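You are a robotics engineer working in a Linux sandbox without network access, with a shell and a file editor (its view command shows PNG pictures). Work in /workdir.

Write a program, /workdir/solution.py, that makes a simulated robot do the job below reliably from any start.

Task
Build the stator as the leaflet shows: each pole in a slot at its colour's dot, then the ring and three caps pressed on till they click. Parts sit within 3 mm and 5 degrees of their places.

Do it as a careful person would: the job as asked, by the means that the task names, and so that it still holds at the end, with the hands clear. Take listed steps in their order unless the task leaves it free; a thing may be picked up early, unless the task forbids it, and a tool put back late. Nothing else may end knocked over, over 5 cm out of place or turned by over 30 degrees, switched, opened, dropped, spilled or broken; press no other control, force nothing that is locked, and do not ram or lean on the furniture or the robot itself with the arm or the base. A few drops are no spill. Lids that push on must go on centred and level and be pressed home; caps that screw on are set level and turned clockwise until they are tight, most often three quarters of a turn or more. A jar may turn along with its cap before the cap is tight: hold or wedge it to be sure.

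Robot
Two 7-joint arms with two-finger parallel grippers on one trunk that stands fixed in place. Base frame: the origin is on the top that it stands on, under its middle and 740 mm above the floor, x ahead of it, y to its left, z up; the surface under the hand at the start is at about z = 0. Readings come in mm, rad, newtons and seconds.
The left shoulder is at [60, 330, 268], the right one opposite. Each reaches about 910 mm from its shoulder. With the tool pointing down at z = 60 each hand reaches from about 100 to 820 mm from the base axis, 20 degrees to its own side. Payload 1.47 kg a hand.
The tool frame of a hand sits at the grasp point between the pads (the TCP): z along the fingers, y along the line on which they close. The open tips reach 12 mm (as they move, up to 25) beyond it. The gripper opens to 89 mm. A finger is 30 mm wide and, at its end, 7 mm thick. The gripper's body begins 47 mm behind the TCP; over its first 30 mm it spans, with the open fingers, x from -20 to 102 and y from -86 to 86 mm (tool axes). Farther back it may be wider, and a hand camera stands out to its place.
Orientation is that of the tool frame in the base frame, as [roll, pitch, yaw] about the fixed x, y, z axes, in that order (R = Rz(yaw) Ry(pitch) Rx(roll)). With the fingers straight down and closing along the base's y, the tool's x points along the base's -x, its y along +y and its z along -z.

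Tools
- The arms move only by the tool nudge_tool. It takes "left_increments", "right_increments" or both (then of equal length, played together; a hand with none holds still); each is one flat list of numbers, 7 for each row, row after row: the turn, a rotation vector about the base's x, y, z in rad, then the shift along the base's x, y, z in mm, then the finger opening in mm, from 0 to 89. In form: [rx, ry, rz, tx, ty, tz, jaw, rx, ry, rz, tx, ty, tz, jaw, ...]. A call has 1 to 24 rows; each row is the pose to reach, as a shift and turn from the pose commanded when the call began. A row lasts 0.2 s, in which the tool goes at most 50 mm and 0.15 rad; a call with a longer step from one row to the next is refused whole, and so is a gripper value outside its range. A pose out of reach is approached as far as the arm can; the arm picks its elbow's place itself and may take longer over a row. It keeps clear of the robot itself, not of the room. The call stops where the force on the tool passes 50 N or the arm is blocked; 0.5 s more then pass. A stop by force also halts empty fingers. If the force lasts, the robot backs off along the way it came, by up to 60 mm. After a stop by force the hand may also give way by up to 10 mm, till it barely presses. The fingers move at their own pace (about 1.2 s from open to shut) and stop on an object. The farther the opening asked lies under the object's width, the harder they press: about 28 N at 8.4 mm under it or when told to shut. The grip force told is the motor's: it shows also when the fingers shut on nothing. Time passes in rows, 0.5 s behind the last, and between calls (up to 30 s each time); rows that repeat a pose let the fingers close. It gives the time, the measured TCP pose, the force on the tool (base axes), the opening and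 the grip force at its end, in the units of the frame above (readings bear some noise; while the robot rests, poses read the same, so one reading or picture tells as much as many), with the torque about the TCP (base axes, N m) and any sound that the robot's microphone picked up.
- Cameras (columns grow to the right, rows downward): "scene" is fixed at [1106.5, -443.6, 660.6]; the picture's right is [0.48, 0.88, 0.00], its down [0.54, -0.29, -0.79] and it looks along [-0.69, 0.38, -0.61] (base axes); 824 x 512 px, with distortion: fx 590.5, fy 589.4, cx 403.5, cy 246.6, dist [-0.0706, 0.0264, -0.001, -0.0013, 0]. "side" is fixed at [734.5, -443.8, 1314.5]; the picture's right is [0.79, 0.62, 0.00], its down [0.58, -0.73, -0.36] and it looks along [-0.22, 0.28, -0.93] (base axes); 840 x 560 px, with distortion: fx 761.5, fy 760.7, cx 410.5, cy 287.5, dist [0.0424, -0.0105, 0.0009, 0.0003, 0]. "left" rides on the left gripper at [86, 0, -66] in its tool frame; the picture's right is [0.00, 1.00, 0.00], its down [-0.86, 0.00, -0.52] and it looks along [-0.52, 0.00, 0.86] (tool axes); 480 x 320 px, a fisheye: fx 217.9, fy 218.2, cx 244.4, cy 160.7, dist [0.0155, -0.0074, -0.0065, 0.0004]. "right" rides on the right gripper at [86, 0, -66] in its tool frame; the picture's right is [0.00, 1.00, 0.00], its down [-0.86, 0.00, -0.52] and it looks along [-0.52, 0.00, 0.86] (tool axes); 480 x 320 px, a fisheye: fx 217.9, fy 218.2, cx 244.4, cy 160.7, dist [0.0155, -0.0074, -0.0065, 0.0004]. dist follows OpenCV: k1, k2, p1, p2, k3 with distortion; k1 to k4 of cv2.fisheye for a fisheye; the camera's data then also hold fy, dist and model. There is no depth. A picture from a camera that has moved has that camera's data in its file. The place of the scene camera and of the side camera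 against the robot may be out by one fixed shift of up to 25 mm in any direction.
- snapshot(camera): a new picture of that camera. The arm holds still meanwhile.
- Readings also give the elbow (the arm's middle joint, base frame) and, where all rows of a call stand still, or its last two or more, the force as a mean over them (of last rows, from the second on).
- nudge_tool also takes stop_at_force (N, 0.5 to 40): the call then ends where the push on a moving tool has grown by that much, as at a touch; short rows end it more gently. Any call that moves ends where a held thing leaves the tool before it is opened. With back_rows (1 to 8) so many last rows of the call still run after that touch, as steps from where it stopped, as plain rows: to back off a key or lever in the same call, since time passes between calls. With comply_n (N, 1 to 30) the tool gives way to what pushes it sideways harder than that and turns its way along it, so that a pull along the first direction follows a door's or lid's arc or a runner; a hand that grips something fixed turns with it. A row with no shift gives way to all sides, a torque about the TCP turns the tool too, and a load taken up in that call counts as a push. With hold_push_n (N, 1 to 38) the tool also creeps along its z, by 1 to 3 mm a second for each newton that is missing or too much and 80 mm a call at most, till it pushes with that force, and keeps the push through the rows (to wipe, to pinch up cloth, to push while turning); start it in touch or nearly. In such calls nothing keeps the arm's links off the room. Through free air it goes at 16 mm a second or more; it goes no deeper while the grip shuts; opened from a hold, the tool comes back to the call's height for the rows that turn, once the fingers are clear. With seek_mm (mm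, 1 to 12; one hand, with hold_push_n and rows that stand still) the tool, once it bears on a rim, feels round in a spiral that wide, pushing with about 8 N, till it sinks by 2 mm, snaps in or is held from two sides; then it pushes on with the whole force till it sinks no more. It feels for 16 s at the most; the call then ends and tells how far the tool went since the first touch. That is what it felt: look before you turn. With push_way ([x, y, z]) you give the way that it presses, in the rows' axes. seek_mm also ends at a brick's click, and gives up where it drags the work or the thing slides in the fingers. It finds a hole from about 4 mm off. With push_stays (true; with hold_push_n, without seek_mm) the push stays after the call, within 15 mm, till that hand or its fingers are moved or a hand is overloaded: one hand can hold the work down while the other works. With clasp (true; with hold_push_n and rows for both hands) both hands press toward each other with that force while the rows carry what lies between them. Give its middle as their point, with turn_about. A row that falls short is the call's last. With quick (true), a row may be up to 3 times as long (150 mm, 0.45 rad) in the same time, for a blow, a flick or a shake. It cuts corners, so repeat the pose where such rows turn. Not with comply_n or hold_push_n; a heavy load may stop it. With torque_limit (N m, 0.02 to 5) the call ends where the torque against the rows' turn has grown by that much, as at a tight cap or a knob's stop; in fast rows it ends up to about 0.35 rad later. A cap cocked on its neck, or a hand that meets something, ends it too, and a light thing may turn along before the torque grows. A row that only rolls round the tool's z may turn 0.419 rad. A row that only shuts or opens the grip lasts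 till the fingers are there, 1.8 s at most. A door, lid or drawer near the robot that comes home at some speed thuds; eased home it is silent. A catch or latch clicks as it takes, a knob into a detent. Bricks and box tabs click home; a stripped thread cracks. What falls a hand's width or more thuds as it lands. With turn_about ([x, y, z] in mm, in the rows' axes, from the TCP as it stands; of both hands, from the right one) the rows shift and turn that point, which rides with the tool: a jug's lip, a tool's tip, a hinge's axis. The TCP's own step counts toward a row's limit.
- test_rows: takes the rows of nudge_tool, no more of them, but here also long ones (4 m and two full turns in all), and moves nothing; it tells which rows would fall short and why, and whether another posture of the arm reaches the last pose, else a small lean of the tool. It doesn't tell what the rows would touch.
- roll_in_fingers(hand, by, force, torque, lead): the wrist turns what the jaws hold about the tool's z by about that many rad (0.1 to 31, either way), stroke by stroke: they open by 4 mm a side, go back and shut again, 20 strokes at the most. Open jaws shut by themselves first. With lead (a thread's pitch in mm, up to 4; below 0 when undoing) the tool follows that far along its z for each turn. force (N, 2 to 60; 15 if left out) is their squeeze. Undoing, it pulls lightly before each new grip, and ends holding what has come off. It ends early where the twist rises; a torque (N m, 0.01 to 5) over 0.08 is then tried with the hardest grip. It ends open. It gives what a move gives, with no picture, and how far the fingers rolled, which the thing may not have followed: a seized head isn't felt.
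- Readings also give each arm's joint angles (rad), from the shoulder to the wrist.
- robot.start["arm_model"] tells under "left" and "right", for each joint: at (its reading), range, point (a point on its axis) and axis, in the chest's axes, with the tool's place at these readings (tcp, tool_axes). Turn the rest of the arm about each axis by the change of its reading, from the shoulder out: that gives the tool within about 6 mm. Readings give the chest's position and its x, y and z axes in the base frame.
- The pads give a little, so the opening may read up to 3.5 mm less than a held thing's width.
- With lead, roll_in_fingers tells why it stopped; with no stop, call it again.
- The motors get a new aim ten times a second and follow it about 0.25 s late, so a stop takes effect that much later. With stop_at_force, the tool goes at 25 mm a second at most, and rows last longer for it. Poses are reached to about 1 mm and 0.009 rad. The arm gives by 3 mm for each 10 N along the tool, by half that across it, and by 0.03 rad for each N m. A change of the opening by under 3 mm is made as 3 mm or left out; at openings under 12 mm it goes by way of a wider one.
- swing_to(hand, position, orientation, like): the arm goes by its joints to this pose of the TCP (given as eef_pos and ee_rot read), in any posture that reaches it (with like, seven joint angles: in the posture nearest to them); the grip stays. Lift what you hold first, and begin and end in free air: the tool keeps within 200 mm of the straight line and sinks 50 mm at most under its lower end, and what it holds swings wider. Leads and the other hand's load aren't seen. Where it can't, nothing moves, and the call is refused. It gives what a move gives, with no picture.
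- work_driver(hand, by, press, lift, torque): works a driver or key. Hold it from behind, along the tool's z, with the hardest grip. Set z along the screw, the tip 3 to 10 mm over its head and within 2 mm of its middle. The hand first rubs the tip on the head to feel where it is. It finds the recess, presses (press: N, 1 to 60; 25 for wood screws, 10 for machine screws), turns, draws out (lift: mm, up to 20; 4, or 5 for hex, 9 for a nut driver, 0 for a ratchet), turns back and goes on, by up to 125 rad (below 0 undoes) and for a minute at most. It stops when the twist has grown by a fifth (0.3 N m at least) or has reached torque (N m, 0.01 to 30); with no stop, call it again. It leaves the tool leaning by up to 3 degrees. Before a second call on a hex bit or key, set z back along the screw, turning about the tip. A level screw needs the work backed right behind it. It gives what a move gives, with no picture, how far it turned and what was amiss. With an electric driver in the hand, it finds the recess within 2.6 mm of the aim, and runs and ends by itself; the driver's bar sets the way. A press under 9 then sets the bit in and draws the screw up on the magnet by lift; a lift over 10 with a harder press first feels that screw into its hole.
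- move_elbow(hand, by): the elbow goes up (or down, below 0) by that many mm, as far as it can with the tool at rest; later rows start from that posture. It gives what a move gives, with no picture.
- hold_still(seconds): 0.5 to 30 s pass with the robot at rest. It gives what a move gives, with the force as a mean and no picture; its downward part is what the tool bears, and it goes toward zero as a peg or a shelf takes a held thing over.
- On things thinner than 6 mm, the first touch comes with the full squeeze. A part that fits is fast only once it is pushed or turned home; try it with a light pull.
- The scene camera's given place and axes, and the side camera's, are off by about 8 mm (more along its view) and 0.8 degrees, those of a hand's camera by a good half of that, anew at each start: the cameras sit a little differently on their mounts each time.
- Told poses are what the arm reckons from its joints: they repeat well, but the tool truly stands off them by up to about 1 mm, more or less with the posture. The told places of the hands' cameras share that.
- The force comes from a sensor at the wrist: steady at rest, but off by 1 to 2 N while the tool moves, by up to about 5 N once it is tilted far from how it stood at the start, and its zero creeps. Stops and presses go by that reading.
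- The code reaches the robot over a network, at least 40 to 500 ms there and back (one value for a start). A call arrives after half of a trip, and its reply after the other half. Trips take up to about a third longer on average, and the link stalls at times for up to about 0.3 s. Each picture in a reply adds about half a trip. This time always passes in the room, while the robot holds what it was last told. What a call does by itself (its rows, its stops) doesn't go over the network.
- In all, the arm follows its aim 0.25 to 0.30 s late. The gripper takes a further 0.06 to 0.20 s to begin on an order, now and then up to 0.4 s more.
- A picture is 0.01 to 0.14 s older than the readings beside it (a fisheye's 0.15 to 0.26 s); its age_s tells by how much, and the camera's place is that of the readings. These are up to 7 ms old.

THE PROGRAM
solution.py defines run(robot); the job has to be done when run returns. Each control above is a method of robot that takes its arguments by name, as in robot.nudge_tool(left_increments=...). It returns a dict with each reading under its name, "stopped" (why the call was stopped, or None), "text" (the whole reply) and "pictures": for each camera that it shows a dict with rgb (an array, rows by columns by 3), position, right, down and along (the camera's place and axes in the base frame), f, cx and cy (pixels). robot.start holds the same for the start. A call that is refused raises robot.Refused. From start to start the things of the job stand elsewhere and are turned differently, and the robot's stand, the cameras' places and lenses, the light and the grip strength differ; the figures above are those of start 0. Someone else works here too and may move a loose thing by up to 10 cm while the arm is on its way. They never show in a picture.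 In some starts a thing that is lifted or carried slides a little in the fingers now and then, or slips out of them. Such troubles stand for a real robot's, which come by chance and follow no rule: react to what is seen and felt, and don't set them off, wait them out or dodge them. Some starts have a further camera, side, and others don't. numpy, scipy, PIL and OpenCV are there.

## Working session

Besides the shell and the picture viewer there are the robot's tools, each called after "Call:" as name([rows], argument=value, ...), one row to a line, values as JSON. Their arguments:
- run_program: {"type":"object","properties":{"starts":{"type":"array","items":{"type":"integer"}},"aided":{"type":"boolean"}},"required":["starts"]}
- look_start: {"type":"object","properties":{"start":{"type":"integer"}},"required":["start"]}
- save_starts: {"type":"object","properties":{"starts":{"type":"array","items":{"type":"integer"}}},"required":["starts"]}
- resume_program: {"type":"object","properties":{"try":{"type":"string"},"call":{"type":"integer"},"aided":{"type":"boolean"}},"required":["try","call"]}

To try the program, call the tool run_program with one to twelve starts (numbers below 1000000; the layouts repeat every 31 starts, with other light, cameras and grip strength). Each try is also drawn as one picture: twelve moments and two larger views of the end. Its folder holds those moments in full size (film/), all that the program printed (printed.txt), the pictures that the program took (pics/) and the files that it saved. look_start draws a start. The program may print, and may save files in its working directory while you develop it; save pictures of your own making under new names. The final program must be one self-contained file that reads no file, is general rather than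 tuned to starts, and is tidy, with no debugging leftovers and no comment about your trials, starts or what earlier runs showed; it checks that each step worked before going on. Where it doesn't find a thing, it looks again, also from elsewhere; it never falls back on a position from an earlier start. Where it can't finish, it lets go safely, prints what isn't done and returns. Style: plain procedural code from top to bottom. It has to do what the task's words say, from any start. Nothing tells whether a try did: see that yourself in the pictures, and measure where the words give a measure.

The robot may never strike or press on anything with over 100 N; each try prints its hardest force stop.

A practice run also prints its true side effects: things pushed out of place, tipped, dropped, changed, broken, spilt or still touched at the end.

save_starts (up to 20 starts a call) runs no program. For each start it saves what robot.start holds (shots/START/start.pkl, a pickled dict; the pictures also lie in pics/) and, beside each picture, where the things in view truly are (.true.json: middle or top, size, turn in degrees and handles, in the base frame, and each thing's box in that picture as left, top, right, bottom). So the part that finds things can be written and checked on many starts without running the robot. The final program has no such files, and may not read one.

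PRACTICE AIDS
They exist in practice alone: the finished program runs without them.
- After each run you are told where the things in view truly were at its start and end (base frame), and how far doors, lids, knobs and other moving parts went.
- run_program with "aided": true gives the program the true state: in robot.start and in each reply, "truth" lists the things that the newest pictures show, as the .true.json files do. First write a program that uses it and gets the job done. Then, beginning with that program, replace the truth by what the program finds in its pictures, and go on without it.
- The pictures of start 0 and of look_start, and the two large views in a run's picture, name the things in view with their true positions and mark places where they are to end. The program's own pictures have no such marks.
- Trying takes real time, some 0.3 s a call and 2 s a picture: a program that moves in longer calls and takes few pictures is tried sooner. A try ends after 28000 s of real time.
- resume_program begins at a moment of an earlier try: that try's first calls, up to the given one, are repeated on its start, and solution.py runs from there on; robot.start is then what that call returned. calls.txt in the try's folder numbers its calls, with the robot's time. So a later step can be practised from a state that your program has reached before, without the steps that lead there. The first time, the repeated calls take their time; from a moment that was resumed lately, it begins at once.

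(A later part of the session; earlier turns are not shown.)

```bash
cd /workdir; cat src/85_strays.py src/90_job.py
```

```text
# ---------------------------------------------------------------- parts that have fallen on the stator

def signs_of(cam, kind):
    """How much each pixel speaks for a part of this kind that does not belong to the stator."""
    rgb, mat = cv2.GaussianBlur(np.float32(cam.rgb), (0, 0), 0.6), mat_mask(cam.rgb)
    masks, light = colour_masks(rgb), rgb.mean(2) / np.median(rgb[mat].mean(1))
    plain = ~(mat | masks["red"] | masks["yellow"] | masks["blue"]) & cam.valid
    fitted = [(*cylinder(kind, seat(kind, index)[0]), seat(kind, index)[0][2] - HALF_HEIGHT.get(kind, 18))
              for other, index in S.fitted if other == kind]
    shaft, poles = (*S.centre[:2], SHAFT[0] + 2, SHAFT[1], HUB[1]), POLE_SEAT + 17
    tops = silhouettes(cam, [(*S.centre[:2], POLE_CIRCLE + 12, poles)])
    if kind == "ring":
        return (plain & (light < 0.75)) * np.where(silhouettes(cam, [(*S.centre[:2], *HUB, poles)]), 0.5, 1.0)
    if kind == "cap":
        weight = np.where(silhouettes(cam, [(*S.centre[:2], *PLATE)]) & ~tops, 0.1, 1.0)
        return (plain & (light > 1.3) & ~silhouettes(cam, fitted + [shaft])) * weight
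    dots = [(*(S.centre + DOT_CIRCLE * heading(angle))[:2], DOT_RADIUS + 2.5, PLATE_TOP) for angle in slot_angles(S.yaw)]
    return masks[kind] & cam.valid & ~silhouettes(cam, fitted + dots + [shaft] * (kind == "yellow"))


def find_stray(cams, kind):
    """The point over the carrier where the views agree best on such a part, and how strongly."""
    across = np.arange(-90, 91, 2.5)
    points = S.centre + np.stack(np.meshgrid(across, across, np.arange(15, 90, 4), indexing="ij"), -1).reshape(len(across) ** 2, -1, 3)
    votes = np.mean([np.sqrt(look_up(cam, cv2.GaussianBlur(np.float32(signs_of(cam, kind)), (0, 0), 0.4 * SHAPES[kind].radius), points))
                     for cam in cams], 0) * (norm((points - S.centre)[..., :2]) < 90) * 0.87 ** failures(kind, points, 15)
    return points.reshape(-1, 3)[np.argmax(votes)], votes.max()


def stator_heights(points):
    """Height of the stator's top at the points."""
    outlines = [np.c_[circle(radius, 24), np.full(24, top)] for radius, top in (PLATE, HUB, SHAFT)]
    for kind, index in S.fitted:
        p, angle = seat(kind, index)
        outlines += np.split(p - S.centre + SHAPES[kind].corners @ rot_z(angle).T, SHAPES[kind].cuts[1:-1])
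    heights = np.zeros((401, 401), np.float32)
    for outline in sorted(outlines, key=lambda outline: outline[:, 2].max()):
        cv2.fillConvexPoly(heights, np.int32(np.round(outline[:, :2])) + 200, float(outline[:, 2].max()))
    x, y, _ = np.moveaxis(np.int32(np.round(points - S.centre)) + 200, -1, 0)
    return cv2.dilate(heights, disc(1))[y, x]


def plan_pinch(kind, p):
    """A grip from above on a part at p that lies any way, as deep as the stator lets the fingers go and shut."""
    radius, narrowest, openings = {"cap": (8, 8, (40, 30)), "ring": (22, 44, (89, 78))}.get(kind, (18, 16, (68, 56, 46)))
    yaw, along = np.reshape(np.meshgrid(np.radians(np.arange(0, 360, 15)), np.arange(-26, 27, 2)), (2, -1))
    middles, options = p + along[:, None] * heading(yaw), []
    for opening in openings:
        swept = np.array([(x, side * y, 0) for x in np.linspace(-15.5, 15.5, 12) for side in (-1, 1)
                          for y in np.arange(narrowest / 2, opening / 2 + 10, 2)])
        tips = np.maximum(stator_heights(middles[:, None] + swept @ np.swapaxes(rot_z(yaw), 1, 2)).max(1) + 2, p[2] - 16)
        overlap = radius - np.hypot(np.maximum(abs(along) - 13, 0), np.maximum(tips - p[2] + 3, 0))
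        cost = radius - overlap + abs(along) / 6 + (openings[0] - opening) / 4 + 4 * S.random.random(len(yaw))
        options += [(cost[k], at_height(middles[k], tips[k] + 25), pointing_down(yaw[k]), opening) for k in np.argsort(cost)[:20]]
    grips = []
    for cost, place, R, opening in options:
        for hand in S.calibrated:
            q, reach = station(hand, place, R, opening)
            grips.append(SimpleNamespace(cost=cost + reach / 2, hand=hand, q=q, p=place, R=R, opening=opening))
    return min(grips, key=lambda grip: grip.cost)


def look_for_stray(kind, sure):
    """Looks at the stator from all sides and gives the place of such a part on it, if any; `sure` if it is nowhere else."""
    cams = []
    for yaw in np.radians(np.arange(0, 360, 90)) + S.random.random():
        try:
            cams.append(look_at(S.centre, S.calibrated, sides=(yaw,)))
        except Setback as setback:
            print(f"No look from that side: {setback}.")
            continue
        locate_carrier(cams[-1])
        note_parts(cams[-1])
    if len(cams) < 2:
        raise Setback("the stator cannot be seen")
    p, votes = find_stray(cams, kind)
    return p if votes > (0.15 if sure else {"ring": 0.65, "cap": 0.55}.get(kind, 0.38)) else None


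def finish_fallen_pole(kind, index):
    """Works a pole that has fallen into its slot down grip by grip, as it jams when pushed; its pins show whether it sits right."""
    middle, angle = seat(kind, index)
    options = [(*station(hand, middle + 44 * UP, R, 48), hand, R)
               for hand in S.calibrated for R in (pointing_down(angle + side * np.pi / 2) for side in (-1, 1))]
    q, cost, hand, R = min(options, key=lambda option: option[1])
    if not np.isfinite(cost):
        raise Setback("no hand reaches the slot")
    travel(hand, q)
    locate_carrier(take_picture(hand))
    middle, angle = seat(kind, index)
    top = middle + 17.1 * UP
    set_jaw(hand, 48)
    move_exactly(hand, top + 2.5 * heading(angle) + 60 * UP, R)
    over = S.aim[hand][0] - (55 - tip_reach(24)) * UP
    for _ in range(5):
        if move(hand, over, step=4, stop_at_force=4):
            raise Setback("the fingers met something on the way down")
        set_jaw(hand, 19)
        if width(hand) < 21.5:
            break
        move(hand, over - 7 * UP, step=2, stop_at_force=10)
        set_jaw(hand, 38)
    push_home(hand, top - 2.5 * heading(angle), 0, (15, 28))
    set_jaw(hand, 60)
    cam = take_picture(hand)
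    locate_carrier(cam)
    middle, angle = seat(kind, index)
    if wrong_end(close_up(cam, middle, POLE.radius + 5), middle, rot_z(angle)):
        S.stator_looks = 3
        raise Setback("the pole does not sit in its slot")


def take_off_stator(kind, p, places):
    """Pinches the part that lies at p on the stator and puts it on the mat."""
    grip = plan_pinch(kind, p)
    hand = grip.hand
    if not np.isfinite(grip.cost):
        raise Setback("no hand reaches the part on the stator")
    set_jaw(hand, grip.opening)
    travel(hand, grip.q)
    move_exactly(hand, at_height(grip.p, 125), grip.R)
    if move(hand, grip.p, step=4, stop_at_force=4):
        move(hand, S.aim[hand][0] + 1.5 * UP)
    shut_on_part(hand)
    at, R = tool_pose(hand)
    S.held[hand] = SimpleNamespace(kind=kind, p=(p - at) @ R, R=R.T, width=width(hand))
    if move(hand, S.aim[hand][0] + 40 * UP, step=3, stop_at_force=5):
        S.held[hand] = None
        set_jaw(hand, grip.opening)
        raise Setback("the part on the stator does not come free")
    S.in_vain.pop()
    clear_hands(places)


def recover(kind, places):
    """Deals with a part that may have fallen on the stator; gives its place if it could be fitted where it fell."""
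    sure, S.stator_looks = not S.stator_looks, max(S.stator_looks - 1, 0)
    if sure:  # what would not be taken from the mat gets another chance after this
        S.in_vain = [(other, place) for other, place in S.in_vain if not on_workplace(place)]
    p, slot = look_for_stray(kind, sure), None
    if p is not None:
        if kind in COLOURS and p[2] > 40 and failures(kind, p, 15) % 2 == 0:
            slot = next((index for index in places if norm((p - seat(kind, index)[0])[:2]) < 13), None)
        S.in_vain.append((kind, p))
        if slot is None:
            take_off_stator(kind, p, places)
        else:
            finish_fallen_pole(kind, slot)
    S.stator_looks = 0
    return slot
# ---------------------------------------------------------------- fitting

def fitting_pose(grip):
    """The tool's pose when the held part sits in its place."""
    p, angle = seat(grip.hold.kind, grip.index)
    R = pointing_down(angle + grip.turn)
    return p - R @ S.held[grip.hand].p, R


def line_up(grip, gap):
    """Brings the held part over its place, `gap` higher than it will sit, measuring the carrier on the way."""
    hand = grip.hand
    for _ in range(3):
        p, R = fitting_pose(grip)
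        q, cost = station(hand, p, R, S.held[hand].width)
        if not np.isfinite(cost):
            raise Setback("the place is out of this hand's reach")
        travel(hand, q)
        if not locate_carrier(take_picture(hand)):
            S.stator_looks = 3
            raise Setback("the carrier's dots do not show")
        if norm(fitting_pose(grip)[0] - p) < 15:
            break
    p, R = fitting_pose(grip)
    move(hand, p + (gap + 6) * UP, R, stop_at_force=8)
    locate_carrier(take_picture(hand))


def height(hand):
    return tool_pose(hand)[0][2]


def feel_in(grip, gap, entered, force):
    """Lowers the part gently and, where it meets a rim, feels round till it gets within `entered` of its seat."""
    hand = grip.hand
    line_up(grip, gap)
    for search in (2, 2.5, 4):
        p, R = fitting_pose(grip)
        move_exactly(hand, p + gap * UP, R, stop_at_force=8)
        move(hand, S.aim[hand][0] - (gap + 2) * UP, step=2.5, stop_at_force=4)
        if entered < height(hand) - p[2] < gap + 2:
            press(hand, force, seek_mm=search)
        if height(hand) - p[2] < entered:
            return
        rise_to(hand, p[2] + gap + 6, step=5)
        locate_carrier(take_picture(hand))
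    S.stator_looks = 3
    raise Setback("the part does not go in")


def push_home(hand, top, opening, forces, clicks=-np.inf):
    """Feels with the finger tips whether the part's top is at this point; pushes while it is higher or a click is due."""
    level = top[2] + tip_reach(opening) + 2
    rise_to(hand, level + 14)
    set_jaw(hand, opening)
    move(hand, at_height(top, level + 12), stop_at_force=6)
    move(hand, at_height(S.aim[hand][0], level - 6), step=2, stop_at_force=6)
    for force in forces:
        if -2.5 < height(hand) - level < 8 and (height(hand) - level > 1.2 or S.clicks < clicks):
            press(hand, force)
    miss = height(hand) - level
    rise_to(hand, level + 20)
    if abs(miss) > 2.5:
        S.stator_looks = 3
        raise Setback(f"the part's top is {miss:.0f} mm off its height")


def fit_pole(grip):
    hand = grip.hand
    feel_in(grip, 29, 12, 8)
    move(hand, S.aim[hand][0] + UP)
    set_jaw(hand, 29)
    S.held[hand] = None
    middle, angle = seat(grip.hold.kind, grip.index)
    push_home(hand, middle - 2.5 * heading(angle) + 17.1 * UP, 0, (15, 28))


def click_home(grip, clicks, top, tips_apart, opening):
    """Lets go of the part and presses on its top till the clicks reach this count. Without a click it must bear a light pull."""
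    hand, hold, (p, R) = grip.hand, S.held[grip.hand], fitting_pose(grip)
    set_jaw(hand, opening)
    S.held[hand] = None
    move(hand, S.aim[hand][0], R)
    push_home(hand, seat(hold.kind, grip.index)[0] + top * UP, tips_apart, (26, 32, 38), clicks)
    if S.clicks < clicks:
        set_jaw(hand, opening)
        move(hand, p + 2 * UP, step=4, stop_at_force=5)
        shut_on_part(hand)
        if not move(hand, S.aim[hand][0] + 12 * UP, step=1, stop_at_force=2.5):
            S.held[hand] = hold
            raise Setback("the part does not click")
        set_jaw(hand, opening)
        S.clicks = clicks


def ring_turn(cam):
    """How far the ring on the shaft is turned away from the key."""
    locate_carrier(cam)
    p, angle = seat("ring", 0)
    cam.valid &= ~silhouettes(cam, [(*p[:2], SHAFT[0] + 1, SHAFT[1], RING_SEAT)])
    view, freedom = close_up(cam, p, RING.radius + 5), np.diag([1.5, 1.5, 1.5, 0, 0, 1])[[0, 1, 2, 5]]
    fit = min((refine_pose(view, "ring", RING, p + 1.5 * UP, rot_z(angle + turn), freedom, rounds=4)
               for turn in np.linspace(-0.12, 0.12, 5)), key=lambda fit: fit.misfit)
    fit = refine_pose(view, "ring", RING, fit.p, fit.R, freedom, rounds=12)
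    return wrap(azimuth(fit.R[:, 0]) - angle)


def fit_ring(grip):
    """The key leaves the ring some play, and the click fixes its turn; so it is set straight before it is pressed."""
    hand, clicks = grip.hand, S.clicks + 1
    feel_in(grip, 26, 12, 10)
    for _ in range(4):
        set_jaw(hand, 70)
        turn = ring_turn(take_picture(hand))
        if abs(turn) < np.radians(2) or S.clicks >= clicks:
            return click_home(grip, clicks, 3, 43, 70)
        shut_on_part(hand)
        move(hand, S.aim[hand][0], rot_z(-turn) @ S.aim[hand][1])
    raise Setback("the ring cannot be set straight")


def fit_cap(grip):
    clicks = S.clicks + 1
    feel_in(grip, 14, 7, 8)
    if S.clicks < clicks:
        press(grip.hand, 16)
    click_home(grip, clicks, HALF_HEIGHT["cap"], 0, 22)


def install(kind, places):
    """Fits one part of this kind in one of the places and gives that place."""
    clicks, grip = S.clicks, None
    for _ in range(30):
        try:
            if grip and S.clicks > clicks:  # it has clicked home, whatever went wrong after that
                if S.held[grip.hand]:
                    S.held[grip.hand] = None
                    set_jaw(grip.hand, width(grip.hand) + 10)
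                return grip.index
            clear_hands(places)
            part = None if S.stator_looks else find_part(kind)
            if part is None:
                index = recover(kind, places)
                if index is not None:
                    return index
                continue
            S.in_vain.append((kind, part.p))  # until the part is in the fingers
            grip = plan_fitting(part, places) if part.R[2, 2] > 0.7 else None
            if grip:
                pick_up(grip, part)
                {"ring": fit_ring, "cap": fit_cap}.get(kind, fit_pole)(grip)
                return grip.index
            rearrange(part, places)
        except (Setback, S.robot.Refused, ValueError, cv2.error) as setback:
            print(f"{NAMES[kind]}: {setback}; trying again.")
    raise Setback(f"no attempt with the {NAMES[kind]} worked")


# ---------------------------------------------------------------- the job

def look_round():
    """Pictures from all round, taken with both hands high up."""
    cams = []
    for hand in HANDS:
        p, R = link_frames(hand, joints(hand))[-1]
        q = postures(hand, at_height(p, 360), R)
        q = q[np.argmin(norm(q - joints(hand)))]
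        for q7 in np.sign(q[6]) * np.array([2.4, 0.8, -0.8, -2.4]):
            swing(hand, np.r_[q[:6], q7])
            cams.append(take_picture(hand))
    return cams


def measure_carrier():
    """Sets up the hands' cameras on the carrier and reads its dots and its key; gives the pictures, or none if it fails."""
    S.dot_colours, cams = np.zeros((9, 3)), []
    for hand in sorted(HANDS, key=lambda hand: norm(SHOULDER[hand] - S.centre)):
        for _ in range(3):
            try:
                cams += calibrate(hand)
                S.calibrated = sorted({hand, *S.calibrated})
                break
            except Setback as setback:
                print(f"Measuring with the {hand} hand: {setback}.")
    keys = sum((key_scores(cam) for cam in cams), np.zeros(9))
    S.key = int(np.argmax(keys))
    dots_read = S.dot_colours.any(1).all() and (np.bincount(np.argmax(S.dot_colours, 1), minlength=3) == 3).all()
    return cams if dots_read and keys[S.key] > 1.5 * np.sort(keys)[-2] else []


def survey():
    """Maps the room and finds the carrier and the loose parts."""
    wide = look_round()
    views = wide
    for attempt in range(5):
        places = carrier_candidates(views + [take_picture(name) for name in S.fixed_cameras])
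        if places:
            S.centre = places[attempt // 2 % len(places)]
            map_room(wide, S.centre)
            S.resting = {hand: resting_postures(hand) for hand in HANDS}
            close = measure_carrier()
            if close:
                cams = [remounted(cam, S.mount[cam.name]) for cam in wide] + close
                fit_leaflet(cams)
                for cam in cams:
                    note_parts(cam)
                return
            for hand in HANDS:
                step_aside(hand, np.array([[*S.centre, 250]]))
        views = [take_picture(hand) for hand in HANDS] if places else look_round()
    raise Setback("the carrier was not found")


def withdraw():
    """Puts down whatever the hands still hold and takes them away from the stator."""
    for _ in range(3):
        try:
            clear_hands([])
            for hand in S.resting:
                if norm((tool_pose(hand)[0] - S.centre)[:2]) < 150:
                    step_aside(hand, np.array([[*S.centre, 150]]))
            return
        except Setback as setback:
            print(f"Withdrawing: {setback}.")
    for hand in HANDS:
        if S.held[hand]:
            move(hand, at_height(S.aim[hand][0], 28), step=8, stop_at_force=3)
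            set_jaw(hand, width(hand) + 20)
            rise_to(hand, HOVER)


def run(robot):
    S.robot, S.reply, S.random = robot, robot.start, np.random.default_rng(0)
    S.fixed_cameras = [name for name in robot.start["pictures"] if name not in HANDS]
    S.aim, S.settled = {hand: tool_pose(hand) for hand in HANDS}, True
    S.jaw, S.held, S.mount = dict.fromkeys(HANDS, 89.0), dict.fromkeys(HANDS), dict.fromkeys(HANDS, np.zeros(6))
    S.failed, S.blocked, S.resting, S.calibrated = {hand: [] for hand in HANDS}, [], {}, []
    S.yaw, S.loose, S.in_vain, S.fitted, S.clicks, S.stator_looks = 0.0, [], [], [], 0, 0
    steps = [colour for colour in COLOURS for _ in range(3)] + ["ring"] + ["cap"] * 3
    try:
        survey()
        places = {colour: list(np.flatnonzero(np.argmax(S.dot_colours, 1) == k)) for k, colour in enumerate(COLOURS)}
        places.update(ring=[0], cap=[0, 1, 2])
        for kind in steps:
            index = install(kind, places[kind])
            places[kind].remove(index)
            S.fitted.append((kind, index))
        print("The stator is built." if S.clicks >= 4 else "Not done: a part that had clicked has come loose again.")
    except Setback as setback:
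        print(f"Not done, as {setback}: " + ", ".join(NAMES[kind] for kind in steps[len(S.fitted):]) + ".")
    try:
        withdraw()
    except Setback as setback:
        print(f"Not done: clearing the hands, as {setback}.")
```

```bash
cd /workdir; cat src/10_head.py src/20_camera.py src/25_parts.py src/30_arm.py src/40_room.py
```

```text
"""Builds the stator: nine poles into their slots, then the ring, then three caps.

Lengths are in mm, angles in rad, forces in N; poses are given in the base frame.
"""
from types import SimpleNamespace

import cv2
import numpy as np
from scipy.optimize import least_squares
from scipy.spatial.transform import Rotation

HANDS = ("left", "right")
UP = np.array([0.0, 0.0, 1.0])

S = SimpleNamespace()  # what is known of the robot and the table; filled by run()


class Setback(Exception):
    """A step did not work out; the caller looks again and tries anew."""


# ---------------------------------------------------------------- geometry

def rot_z(a):
    c, s = np.cos(a), np.sin(a)
    o = np.zeros_like(c)
    return np.stack([c, -s, o, s, c, o, o, o, o + 1], -1).reshape(np.shape(a) + (3, 3))


def rot_y(a):
    c, s = np.cos(a), np.sin(a)
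    o = np.zeros_like(c)
    return np.stack([c, o, s, o, o + 1, o, -s, o, c], -1).reshape(np.shape(a) + (3, 3))


def rot(vector):
    return Rotation.from_rotvec(vector).as_matrix()


def rotvec(matrix):
    return Rotation.from_matrix(matrix).as_rotvec()


def wrap(a):
    return (a + np.pi) % (2 * np.pi) - np.pi


def norm(v):
    return np.linalg.norm(v, axis=-1)


def heading(a):
    return np.stack([np.cos(a), np.sin(a), np.zeros_like(a, float)], -1)


def azimuth(v):
    return np.arctan2(v[..., 1], v[..., 0])


def at_height(p, z):
    return np.array([p[0], p[1], z], float)


def pointing_down(yaw, tilt=0.0):
    """Tool axes with the camera's side towards `yaw`; a tilt above 0 raises that side."""
    return rot_z(yaw) @ np.diag([1.0, -1.0, -1.0]) @ rot_y(tilt)


# ---------------------------------------------------------------- cameras

def camera_of(picture):
    u, _, vt = np.linalg.svd(np.array([picture["right"], picture["down"], picture["along"]], float))
    return SimpleNamespace(origin=np.array(picture["position"], float), axes=u @ vt, rgb=picture["rgb"],
                           focal=np.array([picture["f"], picture.get("fy", picture["f"])]),
                           centre=np.array([picture["cx"], picture["cy"]]),
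                           k=np.array(picture.get("dist", np.zeros(5)), float),
                           fisheye=picture.get("model") == "fisheye")


def remounted(cam, error):
    """The camera shifted by error[:3] along its own axes and turned by error[3:]."""
    return SimpleNamespace(**{**vars(cam), "origin": cam.origin + error[:3] @ cam.axes,
                              "axes": rot(error[3:]) @ cam.axes})


def distort(cam, x, y):
    k, r2 = cam.k, x * x + y * y
    if cam.fisheye:
        s = 1 + r2 * (k[0] + r2 * (k[1] + r2 * (k[2] + r2 * k[3])))
        return np.stack([x * s, y * s], -1)
    s = 1 + r2 * (k[0] + r2 * (k[1] + r2 * k[4]))
    return np.stack([x * s + 2 * k[2] * x * y + k[3] * (r2 + 2 * x * x),
                     y * s + 2 * k[3] * x * y + k[2] * (r2 + 2 * y * y)], -1)


def project(cam, points):
    """Pixels of the points; far outside the picture for those out of the lens's field."""
    x, y, z = np.moveaxis((points - cam.origin) @ cam.axes.T, -1, 0)
    side = np.maximum(np.hypot(x, y), 1e-9)
    angle = np.arctan2(side, z)
    scale = (angle if cam.fisheye else np.tan(angle)) / side
    pixels = distort(cam, x * scale, y * scale) * cam.focal + cam.centre
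    return np.where((angle < (1.4 if cam.fisheye else 0.9))[..., None], pixels, -1000.0)


def rays(cam, pixels):
    seen = (pixels - cam.centre) / cam.focal
    xy = seen
    for _ in range(6):
        xy = xy + seen - distort(cam, xy[..., 0], xy[..., 1])
    side = np.maximum(norm(xy), 1e-9)[..., None]
    angle = side if cam.fisheye else np.arctan(side)
    return np.concatenate([xy / side * np.sin(angle), np.cos(angle)], -1) @ cam.axes


def on_level(cam, pixels, z):
    """Where the pixels' rays meet the level plane at height z."""
    v = rays(cam, pixels)
    return cam.origin + v * (z - cam.origin[2]) / np.minimum(v[..., 2:], -1e-3)


def look_up(cam, image, points):
    """Values of an image of this camera at the points (rows by columns by 3); 0 outside it."""
    return cv2.remap(image, project(cam, points).astype(np.float32), None, cv2.INTER_LINEAR)


# ---------------------------------------------------------------- the parts

COLOURS = ("red", "yellow", "blue")
MATERIALS = ("plastic", "steel", "coil", "black", "brass", "white", "hole")
PLATE_TOP, DOT_CIRCLE, DOT_RADIUS = 12.0, 67.0, 4.75
PLATE, HUB, SHAFT = (74.0, PLATE_TOP), (29.0, 42.0), (12.0, 64.0)  # radius and height
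POLE_CIRCLE, POLE_SEAT, RING_SEAT, CAP_SEAT = 41.9, 31.0, 56.5, 69.5
STUD_CIRCLE, STUD_ANGLES = 19.1, np.radians([60, 180, 300])


def circle(radius, corners, x=0.0, y=0.0):
    return radius * heading(np.arange(corners) * 2 * np.pi / corners)[:, :2] + (x, y)


def wedge(x0, half0, x1, half1):
    return np.array([(x0, -half0), (x1, -half1), (x1, half1), (x0, half0)], float)


def face(outline, z, material, facing=1):
    return [(np.c_[outline, np.full(len(outline), z)][::facing], material)]


def prism(outline, bottom, top, material, sides=None):
    walls = [(np.array([(*a, bottom), (*b, bottom), (*b, top), (*a, top)]), sides or material)
             for a, b in zip(outline, np.roll(outline, -1, 0))]
    return walls + face(outline, top, material) + face(outline, bottom, material, -1)


def make_shape(pieces, stack_axis, rests, mark):
    """A part of convex pieces that lie in a row along one axis. It can rest with any of `rests` pointing down."""
    faces = [item for piece in pieces for item in piece]
    corners = np.vstack([outline for outline, _ in faces])
    spans = [(min(o[:, stack_axis].min() for o, _ in piece), max(o[:, stack_axis].max() for o, _ in piece))
             for piece in pieces for _ in piece]
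    # A mark is a face of the material `mark` that lies on an end face of its piece.
    marks, first = [], 1
    for piece in pieces:
        top = next(k for k, (outline, _) in enumerate(piece) if np.ptp(outline[:, 2]) == 0)
        marks += [(first + k, first + top + int(outline[0, 2] < 0)) for k, (outline, material) in enumerate(piece)
                  if k > top + 1 and material == mark]
        first += len(piece)
    return SimpleNamespace(marks=marks, corners=corners, cuts=np.cumsum([0] + [len(outline) for outline, _ in faces]),
                           normals=np.array([np.cross(o[1] - o[0], o[2] - o[1]) for o, _ in faces]),
                           materials=np.array([-1] + [MATERIALS.index(material) for _, material in faces]),
                           stack_axis=stack_axis, spans=np.array(spans), radius=norm(corners).max(),
                           rests=np.array(rests, float) / norm(np.array(rests, float))[:, None])


# Each part's frame lies in its middle, z up as fitted. A pole's x points outwards, the ring's at its keyway.
PINS = ((7.2, 6.1), (7.2, -6.1))
BOBBIN = [prism(wedge(-10.85, 9.8, -8.7, 9.8), -19, 17.1, "plastic"),
          prism(wedge(-8.7, 8.8, 10.8, 12.8), -18.6, 17.1, "plastic", "coil")
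          + face(circle(1.6, 6, *PINS[0]), 18, "steel") + face(circle(1.6, 6, *PINS[1]), 18, "steel"),
          prism(wedge(10.8, 14.7, 13.3, 14.7), -19, 17.1, "plastic")]
SHOE = np.array([(13.3, -17.5), (16, -18.5), (17.8, -9), (18.4, 0), (17.8, 9), (16, 18.5), (13.3, 17.5)])
POLE = make_shape(BOBBIN + [prism(wedge(-18.5, 5, -10.85, 2.5), -13, 11, "steel"), prism(SHOE, -13, 11, "steel")], 0,
                  [(0, 0, -1), (0, 0, 1), (-0.29, 1, 0), (-0.29, -1, 0), (-1, 0, 0), (1, 0, 0)], None)
RING = make_shape([prism(circle(29.8, 24), -14, -12.5, "black") + face(circle(9.1, 16), -14, "hole", -1),
                   prism(circle(25.9, 24), -12.5, 3, "black") + face(circle(9.1, 16), 3, "hole")
                   + face(wedge(8, 3.4, 13, 3.4), 3, "hole") + face(wedge(15, 0.1, 24.1, 4.1), 3, "white")]
                  + [prism(circle(2.8, 8, *STUD_CIRCLE * heading(a)[:2]), 3, 12.5, "brass") for a in STUD_ANGLES], 2,
                  [(0, 0, -1), (0, 0, 1), (1, 0, 0.2)], "white")
CAP = make_shape([prism(circle(6.5, 16), -9, 9, "white") + face(circle(3.2, 10), -9, "hole", -1)], 2,
                 [(0, 0, -1), (0, 0, 1), (1, 0, 0)], "hole")
GIRTH, HALF_HEIGHT = {"cap": 7, "ring": 30}, {"cap": 9, "ring": 13}
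NAMES = {"red": "red pole", "yellow": "yellow pole", "blue": "blue pole", "ring": "ring", "cap": "cap"}
SHAPES = {"red": POLE, "yellow": POLE, "blue": POLE, "ring": RING, "cap": CAP}


def resting(shape, down, xy, yaw):
    """Place and axes of a part that rests on the mat with its direction `down` pointing down."""
    axis = np.cross(down, -UP) + (1e-9, 0, 0)
    R = rot_z(yaw) @ rot(axis / norm(axis) * np.arccos(-down[2]))
    return at_height(xy, (shape.corners @ down).max()), R


# ---------------------------------------------------------------- the arms

SHOULDER = {"left": np.array([60.0, 330.0, 268.0]), "right": np.array([60.0, -330.0, 268.0])}
JOINT_SIGN = {"left": np.array([-1, 1, -1, 1, -1, 1, -1]), "right": np.ones(7)}
JOINT_LOW = np.array([-3.054, -2.024, -3.054, -0.052, -3.054, -1.658, -3.054])
JOINT_HIGH = np.array([3.054, 2.059, 3.054, 3.159, 3.054, 3.106, 3.054])
UPPER_ARM = np.array([52.5, 0.0, 293.0])
FOREARM = np.array([-77.5, 0.0, 342.5])
WRIST_TO_TCP = np.array([-76.0, 0.0, 246.8])
HALF_TURN = np.diag([-1.0, -1.0, 1.0])


def link_frames(hand, q):
    """Origin and axes of each link from the upper arm out; the last are the tool's."""
    q = np.moveaxis(q * JOINT_SIGN[hand], -1, 0)
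    r2 = rot_z(q[0]) @ rot_y(q[1])
    r3 = r2 @ rot_z(q[2])
    r4 = r3 @ rot_y(q[3])
    r5 = r4 @ rot_z(q[4])
    r6 = r5 @ rot_y(q[5])
    elbow = SHOULDER[hand] + r3 @ UPPER_ARM
    wrist = elbow + r4 @ FOREARM
    return [(SHOULDER[hand] + 0 * elbow, r2), (elbow, r3), (elbow, r4), (wrist, r5), (wrist, r6),
            (wrist + r6 @ WRIST_TO_TCP, r6 @ rot_z(q[6]) @ HALF_TURN)]


def postures(hand, p, R):
    """Joint angles that put the tool at p with axes R, for a fine row of angles of the last joint."""
    q7 = np.linspace(-3, 3, 241)
    r6 = R @ HALF_TURN @ rot_z(-q7)
    span = p - r6 @ WRIST_TO_TCP - SHOULDER[hand]
    bend = (norm(span) ** 2 - UPPER_ARM @ UPPER_ARM - FOREARM @ FOREARM) / (2 * norm(UPPER_ARM) * norm(FOREARM))
    q4 = np.arctan2(*UPPER_ARM[::2]) - np.arctan2(*FOREARM[::2]) + np.arccos(np.clip(bend, -1, 1))
    span4, span6 = rot_y(-q4) @ UPPER_ARM + FOREARM, np.einsum("nij,ni->nj", r6, span)
    sine = -span6[:, 1] / span4[:, 0]
    real = (abs(bend) < 1) & (abs(sine) < 1)
    found = []
    for q5 in (np.arcsin(np.clip(sine, -1, 1)), np.pi - np.arcsin(np.clip(sine, -1, 1))):
        q6 = np.arctan2(span4[:, 0] * np.cos(q5), span4[:, 2]) - np.arctan2(span6[:, 0], span6[:, 2])
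        r3 = r6 @ rot_y(-q6) @ rot_z(-q5) @ rot_y(-q4)
        for s in (1, -1):
            q = np.stack([np.arctan2(s * r3[:, 1, 2], s * r3[:, 0, 2]), s * np.arccos(np.clip(r3[:, 2, 2], -1, 1)),
                          np.arctan2(s * r3[:, 2, 1], -s * r3[:, 2, 0]), q4, wrap(q5), wrap(q6), q7], 1)
            q = q * JOINT_SIGN[hand]
            found.append(q[real & (q > JOINT_LOW).all(1) & (q < JOINT_HIGH).all(1)])
    return np.vstack(found)


# ---------------------------------------------------------------- the room

CELL = 5.0
GRID = np.stack(np.meshgrid(np.arange(-300, 1200, CELL), np.arange(-900, 1000, CELL), [0.0], indexing="ij"), -1)[:, :, 0]
LEAFLET_HALF_WIDTH, LEAFLET_HEIGHT, LEAFLET_DEPTH, LEAFLET_LEAN = 213.0, 268.0, 195.0, 0.56
LEAFLET_SLOPE = np.array([LEAFLET_LEAN, 0, 1]) / np.hypot(1, LEAFLET_LEAN)
BIN_HEIGHT = 110.0
WORKPLACE = 680.0  # what lies farther than this from the carrier belongs to other jobs


def on_grid(values, points):
    index = np.round((points[..., :2] - GRID[0, 0, :2]) / CELL).astype(int)
    return values[np.clip(index[..., 0], 0, len(GRID) - 1), np.clip(index[..., 1], 0, GRID.shape[1] - 1)]


def disc(radius):
    return cv2.getStructuringElement(cv2.MORPH_ELLIPSE, (2 * int(radius) + 1,) * 2)


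def near_robot(points, reach=70):
    """Whether the points lie close to the foot of an arm or of the mast."""
    return np.min([norm((points - foot)[..., :2]) for foot in (np.zeros(3), *SHOULDER.values())], 0) < reach


def to_leaflet(points):
    """Distance of the points from the leaflet and its prop."""
    back, along, z = np.moveaxis((points - S.leaflet[0]) @ S.leaflet[1], -1, 0)
    before = (z * LEAFLET_LEAN - back) / np.hypot(1, LEAFLET_LEAN)
    outside = np.stack([np.maximum(before, back - LEAFLET_DEPTH), abs(along) - LEAFLET_HALF_WIDTH - 1], -1)
    return np.maximum(norm(np.maximum(outside, 0)), z - LEAFLET_HEIGHT)


def on_leaflet(cam, p):
    """Whether the camera sees the leaflet, with its drawings of parts, when it looks towards p."""
    return to_leaflet(np.linspace(cam.origin, p, 60)).min() <= 0


def mat_mask(rgb):
    """Pixels that show the green mat, lit or in shadow."""
    r, g, b = np.moveaxis(np.log(cv2.GaussianBlur(np.float32(rgb), (0, 0), 0.7) + 6), -1, 0)
    greenish = (g - r > 0.13) & (g - b > 0.06)
    if greenish.sum() < 100:
        return greenish
    return (g - r > 0.55 * np.median((g - r)[greenish])) & (g - b > 0.4 * np.median((g - b)[greenish]))


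def fit_leaflet(cams):
    """Moves the leaflet's outline onto the edge between paper and mat in the pictures."""
    # Points of the outline, each with its directions onto the paper and onto the mat.
    edge, inwards, outwards = np.moveaxis(np.array(
        [((0, along, 0), LEAFLET_SLOPE, (-1, 0, 0)) for along in np.linspace(-200, 200, 17)]
        + [(up * LEAFLET_SLOPE + (0, side * LEAFLET_HALF_WIDTH, 0), (0, -side, 0), (0, side, 0))
           for up in range(15, 160, 25) for side in (-1, 1)]), 1, 0)
    layers = [cv2.GaussianBlur(np.float32(np.dstack([mat, ~mat & (cam.rgb.max(2) > 50)])), (0, 0), 0.7)
              for cam in cams for mat in [mat_mask(cam.rgb)]]
    shifts = np.stack(np.meshgrid(*[np.arange(-2, 3)] * 3), -1).reshape(-1, 3)
    for step in (10, 10, 5, 2.5, 1.2):
        foot, axes = S.leaflet
        feet, turned = foot + step * shifts[:, :2] @ axes.T[:2], rot_z(step * shifts[:, 2] / 200) @ axes
        paper, mat = (feet[:, None] + np.vstack([edge + reach * step * way for reach in (0.5, 1, 2)]) @ np.swapaxes(turned, 1, 2)
                      for way in (inwards, outwards))
        best = np.argmax(sum((look_up(cam, layer, paper)[..., 1] * look_up(cam, layer, mat)[..., 0]).sum(1)
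                             for cam, layer in zip(cams, layers)) - 1e-3 * norm(shifts))
        S.leaflet = (feet[best], turned[best])


def map_room(cams, workplace):
    """Finds the mat, the leaflet, the partition and the bins. A point seen against the mat is free."""
    levels = (0, 50, 100, 150)
    free, paper, bright, seen = np.zeros((4, len(levels)) + GRID.shape[:2])
    for cam in cams:
        mat, high, low = mat_mask(cam.rgb), cam.rgb.max(2), cam.rgb.min(2)
        layers = np.float32(np.dstack([mat, low > np.median(cam.rgb[..., 1]) * 0.9,
                                       (high > 50) & (low < 0.35 * high) & ~mat, high > 50]))
        for i, z in enumerate(levels):
            found = look_up(cam, layers, GRID + z * UP)
            free[i] = np.maximum(free[i], found[..., 0])
            paper[i] += found[..., 1]
            bright[i] += found[..., 2]
            seen[i] += found[..., 3]
    paper, bright = paper / np.maximum(seen, 1), bright / np.maximum(seen, 1)
    pieces = cv2.connectedComponents(cv2.morphologyEx(np.uint8(free[0] > 0.5), cv2.MORPH_CLOSE, disc(2)))[1]
    mat = pieces == np.argmax(np.bincount(pieces[pieces > 0]))
    S.to_mat = cv2.distanceTransform(np.uint8(~mat), cv2.DIST_L2, 5) * CELL
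    S.mat_depth = cv2.distanceTransform(np.uint8(mat), cv2.DIST_L2, 5) * CELL
    bins = cv2.morphologyEx(np.uint8((bright[0] > 0.5) & ~mat), cv2.MORPH_OPEN, disc(8))
    S.to_bins = np.minimum(cv2.distanceTransform(1 - bins, cv2.DIST_L2, 5), 1000) * CELL

    # The leaflet: a leaning board of paper that faces the workplace, with free room before its foot and beside it.
    rim = GRID[(S.to_mat > 0) & (S.to_mat < 2 * CELL) & (norm(GRID - workplace) < 700)]
    best = -np.inf
    for yaw in np.radians(np.arange(0, 360, 3)):
        back, along = heading(yaw), heading(yaw + np.pi / 2)
        foot = rim[(rim - workplace) @ back > 0.5 * norm(rim - workplace)]
        across = np.linspace(-1, 1, 9)[:, None] * (LEAFLET_HALF_WIDTH - 12) * along
        beside = np.array([[-1], [1]]) * (LEAFLET_HALF_WIDTH + 10) * along
        score = on_grid(free[0], foot[:, None] + across - 10 * back).sum(1)
        for z, is_free, is_board in zip(levels, free, paper - free):
            board = foot[:, None] + (z * LEAFLET_LEAN + 10) * back
            score += (3 if z else 6) * on_grid(is_free, board + beside).sum(1) + on_grid(is_board, board + across).sum(1)
        if len(foot) and score.max() > best:
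            best, S.leaflet = score.max(), (foot[np.argmax(score)], rot_z(yaw))
    fit_leaflet(cams)

    # The partition: the longest straight edge of the mat behind the leaflet.
    normals = heading(azimuth(S.leaflet[1][:, 0]) + np.radians(np.arange(-35, 35.1, 0.5)))
    reach = GRID[mat] @ normals.T
    edge = np.percentile(reach, 99.8, axis=0)
    k = np.argmax((reach > edge - 15).sum(0))
    S.wall = (normals[k], edge[k])
```

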